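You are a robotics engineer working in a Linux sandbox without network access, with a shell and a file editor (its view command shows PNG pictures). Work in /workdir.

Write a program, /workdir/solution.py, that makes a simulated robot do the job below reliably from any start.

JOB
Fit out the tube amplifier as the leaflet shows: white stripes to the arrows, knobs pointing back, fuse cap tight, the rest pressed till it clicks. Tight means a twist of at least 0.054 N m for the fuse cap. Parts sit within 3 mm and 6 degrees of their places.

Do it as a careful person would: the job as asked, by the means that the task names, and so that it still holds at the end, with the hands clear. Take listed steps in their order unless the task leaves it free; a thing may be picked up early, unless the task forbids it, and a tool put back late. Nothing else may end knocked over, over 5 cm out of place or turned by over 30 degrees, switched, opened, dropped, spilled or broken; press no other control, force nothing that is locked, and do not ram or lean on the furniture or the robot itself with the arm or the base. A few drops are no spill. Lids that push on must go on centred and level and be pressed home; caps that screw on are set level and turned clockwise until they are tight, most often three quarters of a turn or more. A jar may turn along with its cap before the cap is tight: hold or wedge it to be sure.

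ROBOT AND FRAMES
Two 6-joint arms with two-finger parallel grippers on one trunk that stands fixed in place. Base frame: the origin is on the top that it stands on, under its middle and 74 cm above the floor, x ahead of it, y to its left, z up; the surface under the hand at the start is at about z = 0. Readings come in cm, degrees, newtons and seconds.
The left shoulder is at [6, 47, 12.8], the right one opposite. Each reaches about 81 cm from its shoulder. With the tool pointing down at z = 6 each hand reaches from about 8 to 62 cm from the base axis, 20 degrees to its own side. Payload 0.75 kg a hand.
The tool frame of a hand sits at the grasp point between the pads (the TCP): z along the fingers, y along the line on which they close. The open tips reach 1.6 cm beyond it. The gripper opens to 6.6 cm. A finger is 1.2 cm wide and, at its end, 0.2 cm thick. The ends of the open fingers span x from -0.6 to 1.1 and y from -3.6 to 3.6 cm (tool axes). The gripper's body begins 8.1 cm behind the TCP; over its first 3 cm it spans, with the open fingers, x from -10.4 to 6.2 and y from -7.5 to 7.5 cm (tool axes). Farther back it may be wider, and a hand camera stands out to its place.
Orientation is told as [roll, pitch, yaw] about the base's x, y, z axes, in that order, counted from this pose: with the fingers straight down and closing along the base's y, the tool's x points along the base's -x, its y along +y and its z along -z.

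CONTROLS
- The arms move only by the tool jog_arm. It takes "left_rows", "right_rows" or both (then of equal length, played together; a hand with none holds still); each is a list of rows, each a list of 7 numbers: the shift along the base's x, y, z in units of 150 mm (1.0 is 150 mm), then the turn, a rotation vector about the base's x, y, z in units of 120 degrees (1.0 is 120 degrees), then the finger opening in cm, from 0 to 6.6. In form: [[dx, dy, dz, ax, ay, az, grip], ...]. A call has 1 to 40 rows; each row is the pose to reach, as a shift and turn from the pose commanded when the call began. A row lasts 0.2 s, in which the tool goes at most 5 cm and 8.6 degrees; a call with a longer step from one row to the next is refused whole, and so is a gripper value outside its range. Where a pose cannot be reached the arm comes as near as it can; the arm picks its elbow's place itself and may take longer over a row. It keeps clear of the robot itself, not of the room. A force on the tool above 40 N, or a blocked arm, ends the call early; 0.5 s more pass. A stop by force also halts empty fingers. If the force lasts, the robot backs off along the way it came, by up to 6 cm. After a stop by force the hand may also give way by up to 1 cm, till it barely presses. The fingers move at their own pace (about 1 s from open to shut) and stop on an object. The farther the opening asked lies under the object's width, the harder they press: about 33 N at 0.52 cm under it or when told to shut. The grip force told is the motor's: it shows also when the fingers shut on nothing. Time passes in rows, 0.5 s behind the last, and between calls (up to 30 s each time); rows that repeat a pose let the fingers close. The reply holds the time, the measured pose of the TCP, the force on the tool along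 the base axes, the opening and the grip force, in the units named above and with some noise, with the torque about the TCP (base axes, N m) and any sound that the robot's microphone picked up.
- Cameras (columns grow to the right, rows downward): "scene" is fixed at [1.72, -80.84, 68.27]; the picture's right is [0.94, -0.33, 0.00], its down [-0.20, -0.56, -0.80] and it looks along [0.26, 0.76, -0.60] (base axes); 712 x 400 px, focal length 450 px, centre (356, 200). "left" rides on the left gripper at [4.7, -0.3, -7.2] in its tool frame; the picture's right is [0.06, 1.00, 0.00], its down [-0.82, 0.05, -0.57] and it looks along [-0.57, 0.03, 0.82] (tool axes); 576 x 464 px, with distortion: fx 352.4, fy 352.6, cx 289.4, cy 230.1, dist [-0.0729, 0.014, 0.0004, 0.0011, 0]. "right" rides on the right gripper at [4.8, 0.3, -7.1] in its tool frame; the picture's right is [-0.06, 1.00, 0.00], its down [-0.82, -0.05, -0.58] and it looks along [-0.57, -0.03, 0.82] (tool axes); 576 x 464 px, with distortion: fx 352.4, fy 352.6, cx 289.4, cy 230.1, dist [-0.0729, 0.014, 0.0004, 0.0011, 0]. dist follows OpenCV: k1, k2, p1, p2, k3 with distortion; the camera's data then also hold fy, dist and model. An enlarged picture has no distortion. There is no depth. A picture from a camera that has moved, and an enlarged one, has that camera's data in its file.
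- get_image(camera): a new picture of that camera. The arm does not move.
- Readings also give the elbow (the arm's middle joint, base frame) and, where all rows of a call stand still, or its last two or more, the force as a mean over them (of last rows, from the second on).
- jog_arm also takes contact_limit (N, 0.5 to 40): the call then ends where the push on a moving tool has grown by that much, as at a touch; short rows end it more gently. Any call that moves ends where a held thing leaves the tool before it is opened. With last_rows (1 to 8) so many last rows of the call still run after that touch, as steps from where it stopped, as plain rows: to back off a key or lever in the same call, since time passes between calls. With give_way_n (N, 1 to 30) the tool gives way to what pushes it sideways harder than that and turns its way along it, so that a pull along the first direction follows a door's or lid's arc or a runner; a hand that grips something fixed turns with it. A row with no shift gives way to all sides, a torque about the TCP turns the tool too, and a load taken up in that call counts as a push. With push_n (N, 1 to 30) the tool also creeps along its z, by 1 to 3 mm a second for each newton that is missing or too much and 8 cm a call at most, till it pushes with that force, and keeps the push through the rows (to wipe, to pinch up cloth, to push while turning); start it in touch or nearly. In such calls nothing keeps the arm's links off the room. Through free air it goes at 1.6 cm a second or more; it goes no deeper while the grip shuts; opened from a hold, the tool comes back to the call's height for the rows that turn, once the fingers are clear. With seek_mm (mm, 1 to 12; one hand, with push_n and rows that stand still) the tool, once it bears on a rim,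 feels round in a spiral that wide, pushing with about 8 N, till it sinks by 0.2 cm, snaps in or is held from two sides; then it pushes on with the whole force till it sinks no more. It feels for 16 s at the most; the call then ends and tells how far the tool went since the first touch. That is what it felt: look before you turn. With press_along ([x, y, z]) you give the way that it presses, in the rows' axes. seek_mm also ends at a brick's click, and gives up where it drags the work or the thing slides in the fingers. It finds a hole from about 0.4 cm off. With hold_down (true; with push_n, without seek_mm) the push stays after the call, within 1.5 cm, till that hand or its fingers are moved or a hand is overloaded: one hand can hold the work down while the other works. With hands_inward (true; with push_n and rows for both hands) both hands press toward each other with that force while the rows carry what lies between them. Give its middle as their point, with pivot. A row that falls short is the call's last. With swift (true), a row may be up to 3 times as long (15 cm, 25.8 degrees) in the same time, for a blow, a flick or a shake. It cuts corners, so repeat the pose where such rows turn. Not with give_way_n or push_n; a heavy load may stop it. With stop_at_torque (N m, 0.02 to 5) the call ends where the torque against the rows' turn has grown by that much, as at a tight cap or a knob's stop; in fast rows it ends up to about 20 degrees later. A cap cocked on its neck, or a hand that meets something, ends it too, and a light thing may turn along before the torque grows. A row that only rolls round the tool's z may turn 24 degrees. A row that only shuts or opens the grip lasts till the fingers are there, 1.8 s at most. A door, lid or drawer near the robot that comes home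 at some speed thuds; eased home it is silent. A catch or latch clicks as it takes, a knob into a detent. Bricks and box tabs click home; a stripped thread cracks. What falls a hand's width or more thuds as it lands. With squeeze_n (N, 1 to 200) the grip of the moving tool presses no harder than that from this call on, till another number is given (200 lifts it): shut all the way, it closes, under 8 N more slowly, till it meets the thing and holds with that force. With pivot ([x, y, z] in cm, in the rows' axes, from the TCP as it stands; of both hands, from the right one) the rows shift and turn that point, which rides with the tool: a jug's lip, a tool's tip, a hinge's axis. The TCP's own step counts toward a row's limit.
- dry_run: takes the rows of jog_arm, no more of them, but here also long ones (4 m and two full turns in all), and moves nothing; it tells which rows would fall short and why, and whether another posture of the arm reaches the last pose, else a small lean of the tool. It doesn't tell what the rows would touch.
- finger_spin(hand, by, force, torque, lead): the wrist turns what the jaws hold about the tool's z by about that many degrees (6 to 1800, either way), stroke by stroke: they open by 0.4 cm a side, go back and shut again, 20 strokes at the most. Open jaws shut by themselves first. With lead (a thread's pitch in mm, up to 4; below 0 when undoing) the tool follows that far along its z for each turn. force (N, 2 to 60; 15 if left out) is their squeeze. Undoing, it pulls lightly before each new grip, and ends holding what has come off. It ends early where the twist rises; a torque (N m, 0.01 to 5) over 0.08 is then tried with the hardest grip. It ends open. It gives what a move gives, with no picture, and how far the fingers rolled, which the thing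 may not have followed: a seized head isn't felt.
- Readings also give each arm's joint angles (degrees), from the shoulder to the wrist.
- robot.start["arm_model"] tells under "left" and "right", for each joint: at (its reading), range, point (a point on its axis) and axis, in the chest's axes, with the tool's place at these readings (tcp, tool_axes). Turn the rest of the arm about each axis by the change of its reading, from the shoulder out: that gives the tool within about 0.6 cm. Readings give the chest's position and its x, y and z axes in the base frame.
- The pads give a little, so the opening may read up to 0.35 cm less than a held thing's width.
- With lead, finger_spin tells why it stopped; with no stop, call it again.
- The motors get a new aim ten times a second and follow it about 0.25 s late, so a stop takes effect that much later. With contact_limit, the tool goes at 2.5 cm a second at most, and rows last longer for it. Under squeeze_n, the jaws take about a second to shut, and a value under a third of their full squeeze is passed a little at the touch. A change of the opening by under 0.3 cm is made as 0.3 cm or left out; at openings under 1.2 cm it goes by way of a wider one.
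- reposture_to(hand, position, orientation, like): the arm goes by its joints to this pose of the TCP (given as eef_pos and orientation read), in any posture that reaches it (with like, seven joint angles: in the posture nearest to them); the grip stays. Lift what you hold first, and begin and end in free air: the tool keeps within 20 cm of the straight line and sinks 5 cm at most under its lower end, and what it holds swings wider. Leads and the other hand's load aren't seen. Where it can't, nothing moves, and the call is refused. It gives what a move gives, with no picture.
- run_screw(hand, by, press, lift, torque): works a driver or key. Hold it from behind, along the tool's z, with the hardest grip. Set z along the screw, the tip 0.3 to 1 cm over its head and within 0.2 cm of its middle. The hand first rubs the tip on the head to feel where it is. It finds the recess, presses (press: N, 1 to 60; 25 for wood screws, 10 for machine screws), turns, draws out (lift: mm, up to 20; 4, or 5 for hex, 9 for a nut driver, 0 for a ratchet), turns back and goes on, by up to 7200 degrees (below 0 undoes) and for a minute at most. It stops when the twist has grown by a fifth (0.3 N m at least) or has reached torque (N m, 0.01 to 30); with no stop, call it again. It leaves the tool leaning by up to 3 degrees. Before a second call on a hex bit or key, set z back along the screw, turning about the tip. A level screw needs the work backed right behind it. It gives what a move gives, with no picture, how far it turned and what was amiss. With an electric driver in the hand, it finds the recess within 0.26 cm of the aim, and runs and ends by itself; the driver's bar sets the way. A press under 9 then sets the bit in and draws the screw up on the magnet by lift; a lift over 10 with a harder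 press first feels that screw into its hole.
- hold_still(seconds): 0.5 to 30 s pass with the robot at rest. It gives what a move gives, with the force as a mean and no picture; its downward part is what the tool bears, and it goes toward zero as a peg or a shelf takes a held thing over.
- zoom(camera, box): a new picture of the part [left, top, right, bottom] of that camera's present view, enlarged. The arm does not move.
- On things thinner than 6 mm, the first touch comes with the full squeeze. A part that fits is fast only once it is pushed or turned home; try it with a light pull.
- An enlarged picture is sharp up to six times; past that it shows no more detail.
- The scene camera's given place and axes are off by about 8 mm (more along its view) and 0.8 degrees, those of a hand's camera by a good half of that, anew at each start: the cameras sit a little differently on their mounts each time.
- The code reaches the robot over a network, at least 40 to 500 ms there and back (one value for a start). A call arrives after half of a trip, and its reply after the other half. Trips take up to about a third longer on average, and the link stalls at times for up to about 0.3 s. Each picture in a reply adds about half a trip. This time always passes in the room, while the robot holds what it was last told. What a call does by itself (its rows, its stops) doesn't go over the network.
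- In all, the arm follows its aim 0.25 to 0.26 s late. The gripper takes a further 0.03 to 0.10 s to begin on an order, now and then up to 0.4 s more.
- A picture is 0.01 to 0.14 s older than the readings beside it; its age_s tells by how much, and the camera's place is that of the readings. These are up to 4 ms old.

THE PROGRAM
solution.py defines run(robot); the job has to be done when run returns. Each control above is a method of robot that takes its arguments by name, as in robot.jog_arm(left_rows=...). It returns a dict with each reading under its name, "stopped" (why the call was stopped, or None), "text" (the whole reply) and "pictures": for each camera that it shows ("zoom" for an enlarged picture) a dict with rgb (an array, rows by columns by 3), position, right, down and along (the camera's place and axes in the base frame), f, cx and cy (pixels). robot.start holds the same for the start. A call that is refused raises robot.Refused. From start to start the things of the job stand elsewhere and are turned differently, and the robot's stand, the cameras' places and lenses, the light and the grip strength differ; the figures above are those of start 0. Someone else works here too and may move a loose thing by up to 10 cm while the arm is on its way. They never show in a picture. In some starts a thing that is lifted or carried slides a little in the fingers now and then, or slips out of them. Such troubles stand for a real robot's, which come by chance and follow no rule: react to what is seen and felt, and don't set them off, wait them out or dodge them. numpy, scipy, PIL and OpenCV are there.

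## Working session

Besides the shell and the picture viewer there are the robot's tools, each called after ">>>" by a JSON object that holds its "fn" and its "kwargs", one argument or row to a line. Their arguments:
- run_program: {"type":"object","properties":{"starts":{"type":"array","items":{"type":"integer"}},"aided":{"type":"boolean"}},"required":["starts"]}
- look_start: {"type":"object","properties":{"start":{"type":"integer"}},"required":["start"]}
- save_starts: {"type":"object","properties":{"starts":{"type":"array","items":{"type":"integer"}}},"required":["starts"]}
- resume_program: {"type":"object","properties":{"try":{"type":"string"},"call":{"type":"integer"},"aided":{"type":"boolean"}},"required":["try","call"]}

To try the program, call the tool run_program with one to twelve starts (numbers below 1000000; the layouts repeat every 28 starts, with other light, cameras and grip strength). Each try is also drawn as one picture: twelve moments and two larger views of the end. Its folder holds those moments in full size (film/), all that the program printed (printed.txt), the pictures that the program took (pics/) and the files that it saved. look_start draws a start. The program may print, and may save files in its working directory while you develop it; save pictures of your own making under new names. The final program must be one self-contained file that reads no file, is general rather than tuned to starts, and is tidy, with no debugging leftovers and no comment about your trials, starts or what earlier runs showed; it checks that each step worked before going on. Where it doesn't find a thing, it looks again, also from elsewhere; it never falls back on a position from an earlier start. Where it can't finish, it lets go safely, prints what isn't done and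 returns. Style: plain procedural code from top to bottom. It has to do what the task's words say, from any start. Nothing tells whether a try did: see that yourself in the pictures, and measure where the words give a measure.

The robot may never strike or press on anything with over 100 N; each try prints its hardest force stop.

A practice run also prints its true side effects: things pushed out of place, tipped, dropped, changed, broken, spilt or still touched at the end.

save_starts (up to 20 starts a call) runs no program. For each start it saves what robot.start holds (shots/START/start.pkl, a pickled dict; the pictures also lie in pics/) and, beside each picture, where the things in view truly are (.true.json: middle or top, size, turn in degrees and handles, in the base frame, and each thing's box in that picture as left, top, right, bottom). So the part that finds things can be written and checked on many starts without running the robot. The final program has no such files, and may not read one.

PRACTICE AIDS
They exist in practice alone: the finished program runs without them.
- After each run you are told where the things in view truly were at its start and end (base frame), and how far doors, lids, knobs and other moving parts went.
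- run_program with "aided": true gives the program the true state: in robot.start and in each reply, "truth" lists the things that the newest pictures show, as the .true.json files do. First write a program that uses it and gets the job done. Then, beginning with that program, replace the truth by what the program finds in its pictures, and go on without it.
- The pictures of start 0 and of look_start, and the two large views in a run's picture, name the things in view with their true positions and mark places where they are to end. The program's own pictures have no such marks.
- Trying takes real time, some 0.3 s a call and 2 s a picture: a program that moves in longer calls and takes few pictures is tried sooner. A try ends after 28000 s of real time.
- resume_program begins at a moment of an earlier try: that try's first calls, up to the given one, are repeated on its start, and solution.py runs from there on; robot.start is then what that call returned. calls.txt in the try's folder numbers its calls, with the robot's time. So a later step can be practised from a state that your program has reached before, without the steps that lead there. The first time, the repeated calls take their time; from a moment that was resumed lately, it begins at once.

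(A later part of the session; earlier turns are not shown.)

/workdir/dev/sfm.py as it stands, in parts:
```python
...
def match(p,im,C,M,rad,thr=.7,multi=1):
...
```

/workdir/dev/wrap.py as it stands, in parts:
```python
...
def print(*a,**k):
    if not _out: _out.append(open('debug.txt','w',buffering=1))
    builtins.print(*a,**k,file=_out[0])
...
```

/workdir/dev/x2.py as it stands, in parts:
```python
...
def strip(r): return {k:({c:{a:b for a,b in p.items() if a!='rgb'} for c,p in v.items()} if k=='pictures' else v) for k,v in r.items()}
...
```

>>> {"fn": "run_program", "kwargs": {
  "starts": [0,1,2,3,4,7,13,21],
  "aided": true
}}

```text
start 0: the program ran to its end; ended at 5118 s after 2138 calls; force stops 0; side effects: none; picture: runs/048_start0/film.png
truly, at the start (base frame, cm): amplifier chassis middle [26.2, -7.9, 5.9], turned -90.0 degrees; filter capacitor middle [3.2, 14.8, 1.8], turned 171.0 degrees; brown-based rectifier tube middle [29.6, 37.3, 2.1], turned -75.0 degrees; black-based power tube middle [44.5, 12.7, 1.6], turned 1.0 degrees; black-based power tube middle [43.8, -3.6, 1.6], turned -173.0 degrees; small preamp tube middle [23.8, 42.3, 1.0], turned 7.0 degrees; small preamp tube middle [42.8, 29.4, 1.0], turned 47.0 degrees; tube shield middle [27.4, -33.0, 1.4], turned 84.0 degrees; tube shield middle [37.3, -44.6, 1.4], turned -74.0 degrees; fuse cap middle [18.7, -37.1, 1.4], turned 50.0 degrees; pilot lamp jewel middle [4.3, -12.3, 0.9], turned 55.0 degrees; pointer knob middle [41.9, -19.4, 1.0], turned 128.0 degrees; pointer knob middle [17.4, -30.4, 1.0], turned -108.0 degrees; drilled tube block middle [29.0, 24.5, 1.0], turned -90.0 degrees; amplifier leaflet middle [59.9, -2.6, 13.3], turned -89.0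 degrees
truly, at the end (base frame, cm): amplifier chassis middle [26.2, -7.9, 5.9], turned -90.0 degrees; filter capacitor middle [32.9, -18.0, 9.5], turned -94.0 degrees; brown-based rectifier tube middle [25.9, -20.7, 11.3], turned -91.0 degrees; black-based power tube middle [26.0, -7.5, 10.1], turned -90.0 degrees; black-based power tube middle [25.9, -13.9, 10.1], turned -91.0 degrees; tube shield middle [26.0, -1.1, 8.2], turned -135.0 degrees; tube shield middle [26.0, 4.9, 8.2], turned -17.0 degrees; fuse cap middle [10.3, -9.0, 1.4], turned 148.0 degrees; pilot lamp jewel middle [19.3, -11.9, 6.3], turned -105.0 degrees; pointer knob middle [19.6, 3.6, 6.6], turned -91.0 degrees; pointer knob middle [19.6, -3.9, 6.6], turned -89.0 degrees; drilled tube block middle [29.0, 24.5, 1.0], turned -90.0 degrees
| shield: dropped | DROP fuse  [22.54 23.83  5.89] | fuse: dropped | DROP cap deck [18.96 -8.72 17.3 ] | cap: dropped | cap: the cap is no longer where it was seen | cap: the cap is no longer where it was seen | cap: the cap is no longer where it was seen | cap: the cap does not find its way in | cap: the cap does not find its way in | GAVE UP cap | DROP jewel  [  4.11 -12.16   4.77] | jewel: dropped | DROP knob  [ 41.66 -19.17   4.75] | knob: dropped | All parts are fitted. | calls 2139 cpu 411 rss 391

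start 1: the program ran to its end; ended at 5386 s after 2280 calls; force stops 0; side effects: none; picture: runs/048_start1/film.png
truly, at the start (base frame, cm): amplifier chassis middle [22.5, -8.0, 5.9], turned -90.0 degrees; filter capacitor middle [8.6, 30.9, 1.8], turned -49.0 degrees; brown-based rectifier tube middle [37.1, -5.8, 2.1], turned -132.0 degrees; black-based power tube middle [39.3, 1.3, 1.6], turned -138.0 degrees; black-based power tube middle [40.4, 15.3, 1.6], turned -104.0 degrees; small preamp tube middle [38.2, 6.5, 1.0], turned 8.0 degrees; small preamp tube middle [30.8, 33.0, 1.0], turned -134.0 degrees; tube shield middle [37.4, -26.4, 1.4], turned -163.0 degrees; tube shield middle [42.9, -45.6, 1.4], turned -82.0 degrees; fuse cap middle [45.1, -35.7, 1.4], turned -107.0 degrees; pilot lamp jewel middle [9.4, -24.0, 0.9], turned 140.0 degrees; pointer knob middle [20.0, -29.5, 1.0], turned 65.0 degrees; drilled tube block middle [22.5, 20.1, 1.0], turned -67.0 degrees; amplifier leaflet middle [54.7, -5.0, 13.3], turned -90.0 degrees
truly, at the end (base frame, cm): amplifier chassis middle [22.5, -8.0, 5.9], turned -90.0 degrees; glass fuse middle [18.3, 17.8, 2.3], turned -38.0 degrees; filter capacitor middle [29.5, -18.0, 9.5], turned -89.0 degrees; brown-based rectifier tube middle [22.3, -20.8, 11.3], turned -92.0 degrees; black-based power tube middle [22.3, -14.0, 10.1], turned -90.0 degrees; black-based power tube middle [22.3, -7.6, 10.1], turned -91.0 degrees; tube shield middle [22.3, 4.8, 8.2], turned 135.0 degrees; tube shield middle [22.3, -1.2, 8.2], turned 62.0 degrees; fuse cap middle [15.7, -19.2, 7.4], turned -141.0 degrees; pilot lamp jewel middle [15.7, -12.0, 6.3], turned -145.0 degrees; pointer knob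 middle [15.9, -4.0, 6.6], turned -90.0 degrees; pointer knob middle [15.9, 3.5, 6.6], turned -91.0 degrees; drilled tube block middle [22.5, 20.1, 1.0], turned -67.0 degrees
e fingers shut to 0.0 cm, which is not the fuse | fuse: the fingers shut to 0.0 cm, which is not the fuse | fuse: the fingers shut to 0.0 cm, which is not the fuse | fuse: the fingers shut to 0.0 cm, which is not the fuse | fuse: the fingers shut to 0.0 cm, which is not the fuse | GAVE UP fuse | DROP cap deck [ 18.34 -10.95  18.42] | cap: dropped | DROP jewel  [  9.04 -23.69   5.07] | jewel: dropped | DROP knob deck [20.27 -3.17 16.83] | knob: dropped | All parts are fitted. | calls 2281 cpu 460 rss 383

start 2: the program ran to its end; ended at 4849 s after 2087 calls; force stops 0; side effects: none; picture: runs/048_start2/film.png
truly, at the start (base frame, cm): amplifier chassis middle [31.6, -7.5, 5.9], turned -89.0 degrees; filter capacitor middle [41.4, 33.8, 1.8], turned 91.0 degrees; brown-based rectifier tube middle [54.6, 21.2, 2.1], turned 45.0 degrees; black-based power tube middle [17.6, 32.6, 1.6], turned -124.0 degrees; black-based power tube middle [48.2, -12.2, 1.6], turned -100.0 degrees; small preamp tube middle [21.5, 18.5, 1.0], turned -104.0 degrees; small preamp tube middle [21.1, 13.0, 1.0], turned 53.0 degrees; tube shield middle [35.6, -41.0, 1.4], turned 148.0 degrees; tube shield middle [52.4, -39.1, 1.4], turned -158.0 degrees; fuse cap middle [29.6, -30.8, 1.4], turned 71.0 degrees; pilot lamp jewel middle [40.5, -26.7, 0.9], turned -72.0 degrees; pointer knob middle [48.7, -19.5, 1.0], turned -33.0 degrees; drilled tube block middle [33.0, 18.6, 1.0], turned -86.0 degrees; amplifier leaflet middle [66.0, -12.0, 13.3], turned -86.0 degrees
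truly, at the end (base frame, cm): amplifier chassis middle [31.6, -7.5, 5.9], turned -89.0 degrees; filter capacitor middle [38.5, -17.4, 9.5], turned -90.0 degrees; brown-based rectifier tube middle [31.5, -20.3, 11.3], turned -90.0 degrees; black-based power tube middle [31.4, -7.1, 10.1], turned -90.0 degrees; black-based power tube middle [31.4, -13.5, 10.1], turned -90.0 degrees; tube shield middle [31.3, -0.7, 8.2], turned 179.0 degrees; tube shield middle [31.2, 5.3, 8.2], turned -179.0 degrees; fuse cap middle [24.9, -18.8, 7.4], turned -179.0 degrees; pointer knob middle [24.8, 3.9, 6.6], turned -89.0 degrees; drilled tube block middle [33.0, 18.6, 1.0], turned -86.0 degrees
ifier slipped out of the fingers | rectifier: the rectifier slipped out of the fingers | DROP power  [ 47.55 -11.99   5.38] | power: dropped | DROP preamp  [20.46 12.92  5.16] | preamp: dropped | DROP shield  [ 35.08 -40.63   5.4 ] | shield: dropped | DROP fuse  [26.07 17.06  6.03] | fuse: dropped | DROP cap  [ 29.02 -30.72   5.35] | cap: dropped | DROP jewel deck [24.54 -9.07 13.7 ] | jewel: dropped | DROP knob  [ 48.03 -19.46   4.9 ] | knob: dropped | All parts are fitted. | calls 2088 cpu 421 rss 384

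start 3: the program ran to its end; ended at 6766 s after 3051 calls; force stops 0; side effects: none; picture: runs/048_start3/film.png
truly, at the start (base frame, cm): amplifier chassis middle [33.3, -12.3, 5.9], turned -179.0 degrees; glass fuse middle [26.5, 19.5, 2.0], turned -90.0 degrees; filter capacitor middle [55.4, 11.8, 1.8], turned -40.0 degrees; brown-based rectifier tube middle [43.7, 4.7, 2.1], turned 92.0 degrees; black-based power tube middle [23.4, 5.6, 1.6], turned 39.0 degrees; black-based power tube middle [47.5, 25.3, 1.6], turned 16.0 degrees; small preamp tube middle [24.7, 31.5, 1.0], turned 67.0 degrees; small preamp tube middle [32.3, 29.9, 1.0], turned 14.0 degrees; tube shield middle [29.4, -36.5, 1.4], turned 141.0 degrees; tube shield middle [34.9, -27.8, 1.4], turned 12.0 degrees; fuse cap middle [49.3, -45.1, 1.4], turned -161.0 degrees; pilot lamp jewel middle [36.8, -43.8, 0.9], turned -8.0 degrees; pointer knob middle [23.0, -27.3, 1.0], turned 12.0 degrees; pointer knob middle [44.7, -34.7, 1.0], turned -62.0 degrees; drilled tube block middle [34.0, 19.5, 1.0], turned -90.0 degrees; amplifier leaflet middle [65.9, -16.6, 13.3], turned -95.0 degrees
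truly, at the end (base frame, cm): amplifier chassis middle [33.3, -12.3, 5.9], turned -179.0 degrees; glass fuse middle [28.3, 18.7, 3.6], turned -90.0 degrees; filter capacitor middle [23.4, -19.1, 9.5], turned -178.0 degrees; brown-based rectifier tube middle [20.5, -12.4, 11.3], turned -180.0 degrees; black-based power tube middle [27.3, -12.2, 10.1], turned -178.0 degrees; black-based power tube middle [33.7, -12.1, 10.1], turned -179.0 degrees; tube shield middle [46.1, -11.9, 8.2], turned 115.0 degrees; tube shield middle [40.1, -12.0, 8.2], turned -179.0 degrees; fuse cap middle [9.4, 7.1, 1.4], turned -9.0 degrees; pilot lamp jewel middle [36.0, -48.3, 0.9], turned -8.0 degrees; pointer knob middle [37.2, -5.7, 6.6], turned -179.0 degrees; pointer knob middle [44.7, -5.5, 6.6], turned -179.0 degrees; drilled tube block middle [34.0, 19.6, 1.0], turned -90.0 degrees
s not find its way in | cap: the cap does not find its way in | cap: the cap does not find its way in | GAVE UP cap | DROP jewel  [ 36.86 -43.74   4.9 ] | jewel: dropped | jewel: no loose jewel is to be seen | jewel: no loose jewel is to be seen | jewel: no loose jewel is to be seen | jewel: the jewel is no longer where it was seen | jewel: the jewel is no longer where it was seen | GAVE UP jewel | DROP knob deck [ 40.84 -10.46  18.29] | knob: dropped | All parts are fitted. | calls 3052 cpu 542 rss 421

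start 4: the program ran to its end; ended at 7116 s after 2896 calls; force stops 0; side effects: none; picture: runs/048_start4/film.png
truly, at the start (base frame, cm): amplifier chassis middle [34.7, -1.4, 5.9], turned -90.0 degrees; filter capacitor middle [13.9, 19.1, 1.8], turned -146.0 degrees; brown-based rectifier tube middle [28.2, 38.8, 2.1], turned 122.0 degrees; black-based power tube middle [21.7, 34.2, 4.8], turned 144.0 degrees; black-based power tube middle [42.1, 35.5, 1.6], turned 164.0 degrees; small preamp tube middle [15.4, 33.3, 1.0], turned 102.0 degrees; small preamp tube middle [43.1, 22.5, 1.0], turned -82.0 degrees; tube shield middle [25.5, -29.5, 1.4], turned -12.0 degrees; tube shield middle [9.3, -33.1, 1.4], turned -15.0 degrees; fuse cap middle [19.3, -32.9, 1.4], turned 84.0 degrees; pilot lamp jewel middle [20.6, 6.5, 0.9], turned 23.0 degrees; pointer knob middle [41.1, -26.7, 1.0], turned 139.0 degrees; pointer knob middle [51.7, -21.2, 1.0], turned 85.0 degrees; drilled tube block middle [29.0, 24.5, 1.0], turned -90.0 degrees; amplifier leaflet middle [60.4, 6.9, 13.3], turned -89.0 degrees
truly, at the end (base frame, cm): amplifier chassis middle [34.7, -1.4, 5.9], turned -90.0 degrees; glass fuse middle [23.4, 25.4, 2.3], turned -11.0 degrees; filter capacitor middle [41.6, -11.4, 9.5], turned -91.0 degrees; brown-based rectifier tube middle [34.5, -14.2, 11.3], turned -90.0 degrees; black-based power tube middle [34.5, -1.0, 10.1], turned -92.0 degrees; black-based power tube middle [34.5, -7.4, 10.1], turned -91.0 degrees; tube shield middle [34.5, 11.4, 8.2], turned -163.0 degrees; tube shield middle [34.5, 5.4, 8.2], turned -61.0 degrees; fuse cap middle [15.8, 6.6, 1.4], turned 95.0 degrees; pilot lamp jewel middle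 [27.9, -5.4, 6.3], turned -179.0 degrees; pointer knob middle [28.1, 10.1, 6.6], turned -90.0 degrees; pointer knob middle [28.1, 2.6, 6.6], turned -90.0 degrees; drilled tube block middle [29.0, 24.6, 1.0], turned -90.0 degrees
ut to 0.0 cm, which is not the fuse | fuse: the fuse is not where it was | GAVE UP fuse | DROP cap deck [29.75  0.81 17.47] | cap: dropped | cap: the cap does not find its way in | cap: the cap does not find its way in | cap: the cap does not find its way in | cap: the cap does not find its way in | cap: the cap does not find its way in | GAVE UP cap | DROP jewel  [21.37  6.37  5.09] | jewel: dropped | DROP knob  [ 52.2  -21.47   4.96] | knob: dropped | All parts are fitted. | calls 2897 cpu 456 rss 426

start 7: the program ran to its end; ended at 6882 s after 2728 calls; force stops 0; side effects: none; picture: runs/048_start7/film.png
truly, at the start (base frame, cm): amplifier chassis middle [32.5, -8.0, 5.9], turned -90.0 degrees; glass fuse middle [27.2, 18.5, 2.0], turned -89.0 degrees; filter capacitor middle [14.3, 32.6, 1.8], turned 121.0 degrees; brown-based rectifier tube middle [34.7, 35.5, 2.1], turned -178.0 degrees; black-based power tube middle [48.9, 19.1, 1.6], turned -70.0 degrees; black-based power tube middle [10.7, 21.5, 1.6], turned 61.0 degrees; small preamp tube middle [41.6, 36.4, 1.0], turned -114.0 degrees; small preamp tube middle [47.4, 23.9, 1.0], turned -16.0 degrees; tube shield middle [49.8, -1.5, 1.4], turned -83.0 degrees; tube shield middle [9.4, -19.7, 1.4], turned 122.0 degrees; fuse cap middle [15.2, -28.6, 1.4], turned -4.0 degrees; pilot lamp jewel middle [23.6, -36.0, 0.9], turned -14.0 degrees; pointer knob middle [11.1, -12.4, 1.0], turned -167.0 degrees; pointer knob middle [30.2, -34.5, 1.0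], turned -179.0 degrees; drilled tube block middle [34.7, 18.7, 1.0], turned -89.0 degrees; amplifier leaflet middle [66.5, -14.6, 13.3], turned -91.0 degrees
truly, at the end (base frame, cm): amplifier chassis middle [32.5, -8.0, 5.9], turned -90.0 degrees; glass fuse middle [29.0, 17.2, 3.6], turned -89.0 degrees; filter capacitor middle [11.9, 35.9, 1.7], turned 124.0 degrees; brown-based rectifier tube middle [32.3, -20.8, 11.3], turned -90.0 degrees; black-based power tube middle [32.3, -7.6, 10.1], turned -91.0 degrees; black-based power tube middle [32.3, -14.0, 10.1], turned -90.0 degrees; small preamp tube middle [32.3, -1.2, 8.1], turned 173.0 degrees; tube shield middle [32.3, 4.8, 8.2], turned -166.0 degrees; tube shield middle [29.5, 1.5, 8.2], turned -116.0 degrees; fuse cap middle [25.7, -19.2, 7.4], turned 0.0 degrees; pilot lamp jewel middle [31.6, -16.8, 6.1], turned -98.0 degrees; pointer knob middle [25.9, 3.5, 6.6], turned -89.0 degrees; pointer knob middle [25.9, -4.0, 6.6], turned -90.0 degrees; drilled tube block middle [34.8, 18.7, 1.0], turned -89.0 degrees
 * DEG):
       ~~~~~~~~~~~~~~~~^^^^^^
  File "solution.py", line 2548, in g
    try: return f(*a,**k)
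                ~^^^^^^^^
  File "solution.py", line 1715, in measure_standing
    print('  stands', round(fit, 2), dif(seat_of(part['job']), part['pose']), truth_of(part))  # DEBUG
                                         ~~~~~~~^^^^^^^^^^^^^
  File "solution.py", line 972, in seat_of
    kind, (x, y), height = job
    ^^^^^^^^^^^^^^^^^^^^
TypeError: cannot unpack non-iterable NoneType object

8.85   5.17] | cap: dropped | DROP jewel deck [ 30.39 -11.08  17.86] | jewel: dropped | jewel: the jewel is no longer where it was seen | jewel: there is no way to take the jewel | jewel: there is no way to take the jewel | jewel: the jewel is no longer where it was seen | jewel: there is no way to take the jewel | GAVE UP jewel | DROP knob deck [ 26.97 -18.16  18.49] | knob: dropped | Traceback (most recent call last): | TypeError: cannot unpack non-iterable NoneType object | calls 2729 cpu 951 rss 463

start 13: the program ran to its end; ended at 5712 s after 2513 calls; force stops 0; side effects: none; picture: runs/048_start13/film.png
truly, at the start (base frame, cm): amplifier chassis middle [18.2, -7.8, 5.9], turned -93.0 degrees; filter capacitor middle [-2.6, 14.2, 1.8], turned 25.0 degrees; brown-based rectifier tube middle [33.6, 22.4, 2.1], turned -144.0 degrees; black-based power tube middle [24.4, 31.2, 1.6], turned 88.0 degrees; black-based power tube middle [-0.1, 25.8, 1.6], turned -131.0 degrees; small preamp tube middle [20.6, 33.9, 1.0], turned -168.0 degrees; small preamp tube middle [6.2, 7.7, 1.0], turned 142.0 degrees; tube shield middle [26.3, -41.8, 1.4], turned 161.0 degrees; tube shield middle [32.7, -29.3, 1.4], turned -170.0 degrees; fuse cap middle [39.7, -44.9, 1.4], turned 2.0 degrees; pilot lamp jewel middle [-0.8, -8.6, 0.9], turned 0.0 degrees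; pointer knob middle [24.9, -28.5, 1.0], turned 120.0 degrees; pointer knob middle [2.5, -30.8, 1.0], turned -43.0 degrees; amplifier leaflet middle [50.8, -5.0, 13.3], turned -89.0 degrees; drilled tube block middle [19.0, 19.5, 1.0], turned -90.0 degrees
truly, at the end (base frame, cm): amplifier chassis middle [18.2, -7.8, 5.9], turned -93.0 degrees; glass fuse middle [11.3, 17.4, 2.3], turned -58.0 degrees; filter capacitor middle [24.4, -18.1, 9.5], turned -92.0 degrees; brown-based rectifier tube middle [17.3, -20.5, 11.3], turned -93.0 degrees; black-based power tube middle [18.1, -7.3, 10.1], turned -93.0 degrees; black-based power tube middle [17.7, -13.7, 10.1], turned -95.0 degrees; tube shield middle [18.4, -1.0, 8.2], turned -165.0 degrees; tube shield middle [18.8, 5.0, 8.2], turned 178.0 degrees; fuse cap middle [10.8, -18.5, 7.4], turned 87.0 degrees; pilot lamp jewel middle [-5.6, -7.8, 0.9], turned -6.0 degrees; pointer knob middle [12.3, 4.1, 6.6], turned -94.0 degrees; pointer knob middle [9.9, 10.7, 1.4], turned -87.0 degrees; drilled tube block middle [19.0, 19.5, 1.0], turned -90.0 degrees
| jewel: no loose jewel is to be seen | jewel: the jewel is no longer where it was seen | GAVE UP jewel | DROP knob deck [13.66 -2.29 16.18] | knob: dropped | knob: the knob is no longer where it was seen | knob: the knob is no longer where it was seen | knob: the knob is no longer where it was seen | knob: the knob is no longer where it was seen | knob: the left hand is held up on its way | knob: the knob is no longer where it was seen | GAVE UP knob | All parts are fitted. | calls 2514 cpu 533 rss 409

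start 21: the program ran to its end; ended at 4687 s after 1834 calls; force stops 0; side effects: none; picture: runs/048_start21/film.png
truly, at the start (base frame, cm): amplifier chassis middle [38.8, -8.4, 5.9], turned -92.0 degrees; filter capacitor middle [13.6, 17.3, 1.8], turned 94.0 degrees; brown-based rectifier tube middle [19.6, 5.5, 2.1], turned -68.0 degrees; black-based power tube middle [27.1, 34.2, 1.6], turned 117.0 degrees; black-based power tube middle [7.2, 28.2, 1.6], turned 130.0 degrees; small preamp tube middle [45.0, 20.0, 1.0], turned -8.0 degrees; small preamp tube middle [43.8, 27.9, 1.0], turned 1.0 degrees; tube shield middle [23.7, -36.2, 1.4], turned -155.0 degrees; tube shield middle [38.9, -46.7, 1.4], turned 14.0 degrees; pilot lamp jewel middle [13.1, -17.4, 0.9], turned -173.0 degrees; pointer knob middle [41.8, -31.6, 1.0], turned -70.0 degrees; pointer knob middle [31.7, -33.4, 1.0], turned -147.0 degrees; drilled tube block middle [34.0, 19.5, 1.0], turned -90.0 degrees; amplifier leaflet middle [64.2, -20.2, 13.3], turned -84.0 degrees
truly, at the end (base frame, cm): amplifier chassis middle [38.8, -8.4, 5.9], turned -92.0 degrees; glass fuse middle [35.6, -18.5, 5.5], turned -154.0 degrees; filter capacitor middle [45.2, -18.6, 9.5], turned -92.0 degrees; brown-based rectifier tube middle [38.1, -21.2, 11.3], turned -92.0 degrees; black-based power tube middle [38.3, -14.4, 10.1], turned -92.0 degrees; black-based power tube middle [38.6, -8.0, 10.1], turned -93.0 degrees; small preamp tube middle [42.2, 1.3, 6.3], turned -1.0 degrees; tube shield middle [38.8, -1.6, 8.2], turned -58.0 degrees; tube shield middle [39.0, 4.4, 8.2], turned 178.0 degrees; fuse cap middle [22.9, -58.4, 1.1], turned 13.0 degrees; pilot lamp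 jewel middle [13.1, -17.4, 0.9], turned -173.0 degrees; pointer knob middle [41.8, -31.6, 1.0], turned -70.0 degrees; pointer knob middle [31.7, -33.4, 1.0], turned -147.0 degrees; drilled tube block middle [34.0, 19.5, 1.0], turned -90.0 degrees; amplifier leaflet middle [64.2, -20.2, 13.3], turned -84.0 degrees
 down | down: there is no place to set the cap down | down: there is no place to set the cap down | down: there is no place to set the cap down | letting go: there is no place to set the cap down | letting go: there is no place to set the cap down | letting go: there is no place to set the cap down | letting go: there is no place to set the cap down | letting go: there is no place to set the cap down | letting go: there is no place to set the cap down | All parts are fitted. | calls 1835 cpu 459 rss 406
```

```bash
cd /workdir/runs; cat > /workdir/dev/sumr.py <<'E'
import sys,glob,re
for f in sorted(glob.glob(f'/workdir/runs/{sys.argv[1]}/debug.txt')):
    out=[]
    for l in open(f):
        l=l.strip('\n')
        if l.startswith('DROP'): out.append('\n  '+' '.join(l.split('[')[0].split()[1:])+':')
        elif l.startswith('GAVE'): out.append('GAVE UP')
        elif re.match(r'^[a-z ]+: ',l) and 'dropped' not in l and not l.startswith(('down','letting')): out.append(re.sub(r'the (capacitor|rectifier|power|preamp|shield|fuse|cap|jewel|knob) ','',l.split(': ',1)[1])[:28]+';')
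    s=' '.join(out); s=re.sub(r'\n  ([a-z]+( deck)?): (?=\n|$)',r' [\1 ok] ',s+' '); s=re.sub(r'\n  ([a-z]+( deck)?): (?= \[)',r' [\1 ok] ',s)
    print(f.split('/')[-2],s)
E
python3 /workdir/dev/sumr.py "048_*"
```

```text
048_start0  [capacitor deck ok]  [rectifier deck ok]  [power deck ok]  [preamp ok]  [shield deck ok]  [fuse ok] 
  cap deck: is no longer where it was se; is no longer where it was se; is no longer where it was se; does not find its way in; does not find its way in; GAVE UP  [jewel ok]  [knob ok] 
048_start1 
  capacitor deck: slipped out of the fingers; slipped out of the fingers;  [rectifier deck ok]  [power deck ok]  [preamp ok]  [shield deck ok] 
  fuse: the fingers shut to 0.0 cm, ; the fingers shut to 0.0 cm, ; the fingers shut to 0.0 cm, ; the fingers shut to 0.0 cm, ; the fingers shut to 0.0 cm, ; GAVE UP  [cap deck ok]  [jewel ok]  [knob deck ok] 
048_start13 the chassis is not to be see; the chassis is not to be see; the chassis is not to be see;  [capacitor deck ok]  [rectifier deck ok]  [power deck ok]  [preamp deck ok]  [shield deck ok] 
  fuse: the fingers shut to 0.0 cm, ; the fingers shut to 0.0 cm, ; the fingers shut to 0.0 cm, ; the fingers shut to 0.0 cm, ; the fingers shut to 0.0 cm, ; GAVE UP  [cap deck ok] 
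  jewel: no loose jewel is to be seen; no loose jewel is to be seen; no loose jewel is to be seen; no loose jewel is to be seen; is no longer where it was se; GAVE UP 
  knob deck: is no longer where it was se; is no longer where it was se; is no longer where it was se; is no longer where it was se; the left hand is held up on ; is no longer where it was se; GAVE UP 
048_start2 
  capacitor: slipped out of the fingers; 
  rectifier: slipped out of the fingers; slipped out of the fingers;  [power ok]  [preamp ok]  [shield ok]  [fuse ok]  [cap ok]  [jewel deck ok]  [knob ok] 
048_start21  [capacitor deck ok]  [rectifier deck ok] 
  power deck: is no longer where it was se; 
  preamp deck: there is no way to take the ; there is no way to take the ; there is no way to take the ; there is no way to take the ; there is no way to take the ; there is no way to take the ; GAVE UP  [shield deck ok] 
  fuse: is not where it was; is not where it was; the fingers shut to 0.0 cm, ; 
  cap deck: there is no place to set dow; there is no place to set dow; there is no place to set dow; there is no place to set dow; there is no place to set dow; GAVE UP there is no place to set dow; there is no place to set dow; there is no place to set dow; there is no place to set dow; there is no place to set dow; there is no place to set dow; GAVE UP there is no place to set dow; there is no place to set dow; there is no place to set dow; there is no place to set dow; there is no place to set dow; there is no place to set dow; GAVE UP there is no place to set dow; there is no place to set dow; there is no place to set dow; there is no place to set dow; there is no place to set dow; there is no place to set dow; GAVE UP 
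048_start3  [capacitor deck ok]  [rectifier deck ok]  [power deck ok] 
  preamp deck: there is no way to take the ; 
  shield deck: slipped out of the fingers; 
  fuse: is not where it was; the fingers shut to 0.0 cm, ; the fingers shut to 0.0 cm, ; is not where it was; the fingers shut to 0.0 cm, ; GAVE UP 
  cap: does not find its way in; does not find its way in; does not find its way in; does not find its way in; does not find its way in; GAVE UP 
  jewel: no loose jewel is to be seen; no loose jewel is to be seen; no loose jewel is to be seen; is no longer where it was se; is no longer where it was se; GAVE UP  [knob deck ok] 
048_start4  [capacitor ok] 
  rectifier deck: is no longer where it was se;  [power ok]  [preamp deck ok]  [shield deck ok] 
  fuse: the fingers shut to 0.0 cm, ; the fingers shut to 0.0 cm, ; the fingers shut to 0.0 cm, ; the fingers shut to 0.0 cm, ; is not where it was; GAVE UP 
  cap deck: does not find its way in; does not find its way in; does not find its way in; does not find its way in; does not find its way in; GAVE UP  [jewel ok]  [knob ok] 
048_start7 
  capacitor: there is no way to take the ; there is no way to take the ; there is no way to take the ; there is no way to take the ; there is no way to take the ; GAVE UP  [rectifier ok]  [power deck ok] 
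  preamp deck: the fingers shut to 0.0 cm, ; stops 5.7 cm from its seat; there is no place to set dow; slipped out of the fingers; 
  shield deck: is no longer where it was se; is no longer where it was se; is no longer where it was se; is no longer where it was se; is no longer where it was se; is no longer where it was se; is no longer where it was se; GAVE UP 
  fuse: is no longer where it was se; is no longer where it was se; is no longer where it was se; is no longer where it was se; is not where it was; GAVE UP  [cap ok] 
  jewel deck: is no longer where it was se; there is no way to take the ; there is no way to take the ; is no longer where it was se; there is no way to take the ; GAVE UP 
  knob deck: _main(Proxy(robot)); return f(*a,**k); 
```

```bash
cd /workdir; ls; ls src backup dev | head -200; wc -l src/*; cat dev/build.sh
```

```text
backup
dev
pics
runs
shots
solution.py
src
start0
view
backup:
src_1
src_10
src_2
src_3
src_4
src_5
src_6
src_7
src_8
src_9

dev:
build.sh
closeups.pkl
data.py
dl.py
e1.py
e10.py
e11.py
e12.py
e13.py
e14.py
e2.py
e20.py
e21.py
e22.py
e3.py
e4.py
e5.py
e6.py
e7.py
e8.py
e9.py
ed.py
ep.py
fake.py
fit.pkl
fit2.pkl
keepedge.pkl
keepout.pkl
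kin.py
lags.pkl
lay.py
lib.py
lib0.py
mont.py
mt.py
p1.py
plot.py
reepisode.py
res.pkl
series.pkl
sfm.pkl
sfm.py
sfm2.pkl
sfm3.pkl
sumr.py
t1.py
t10.py
t11.py
t12.py
t13.py
t14.py
t15.py
t16.py
t17.py
t18.py
t19.py
t2.py
t20.py
t21.py
t22.py
t23.py
t24.py
t25.py
t26.py
t27.py
t28.py
t29.py
t3.py
t30.py
t31.py
t32.py
t33.py
t34.py
t35.py
t36.py
t37.py
t38.py
t39.py
t4.py
t40.py
t41.py
t42.py
t43.py
t44.py
t45.py
t46.py
t47.py
t48.py
t49.py
t5.py
t50.py
t51.py
t52.py
t53.py
t54.py
t55.py
t56.py
t57.py
t58.py
t59.py
t6.py
t60.py
t61.py
t62.py
t63.py
t64.py
t65.py
t66.py
t67.py
t68.py
t69.py
t7.py
t70.py
t71.py
t72.py
t73.py
t74.py
t75.py
t76.py
t77.py
t78.py
t79.py
t8.py
t80.py
t81.py
t82.py
t83.py
t84.py
t85.py
t86.py
t87.py
t88.py
t89.py
t9.py
t90.py
t91.py
t92.py
t93.py
t94.py
t95.py
t96.py
t97.py
tl.py
truthworld.py
viz.py
wrap.py
x2.py
xlib.py

src:
01_geometry.py
02_space.py
03_motion.py
04_pictures.py
05_chassis.py
06_parts.py
07_finding.py
08_fitting.py
09_setup.py
10_looking.py
11_planning.py
12_handling.py
13_seating.py
14_job.py
   177 src/01_geometry.py
   140 src/02_space.py
   213 src/03_motion.py
   109 src/04_pictures.py
   223 src/05_chassis.py
   117 src/06_parts.py
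   190 src/07_finding.py
   179 src/08_fitting.py
   152 src/09_setup.py
   219 src/10_looking.py
   166 src/11_planning.py
   206 src/12_handling.py
   233 src/13_seating.py
   156 src/14_job.py
  2480 total
#!/bin/bash
# build.sh [experiment.py|-]  (no argument: the final program, without the lines marked DEBUG)
cd /workdir
cat src/*.py > dev/lib0.py
(cat dev/lib0.py; echo "
def checkpoint(name): pass
def truth_of(part): return None
def dif(a,b): return (difference(a,b)/[DEG,DEG,DEG,1,1,1]).round(2)
def describe(G): return ''") > dev/lib.py
if [ -z "$1" ]; then grep -v '# DEBUG' dev/lib0.py > solution.py; elif [ "$1" = "-" ]; then cat dev/lib0.py dev/wrap.py > solution.py; else cat dev/lib0.py "$1" dev/wrap.py > solution.py; fi
python3 -c "import ast;ast.parse(open('solution.py').read())" && wc -l solution.py
```

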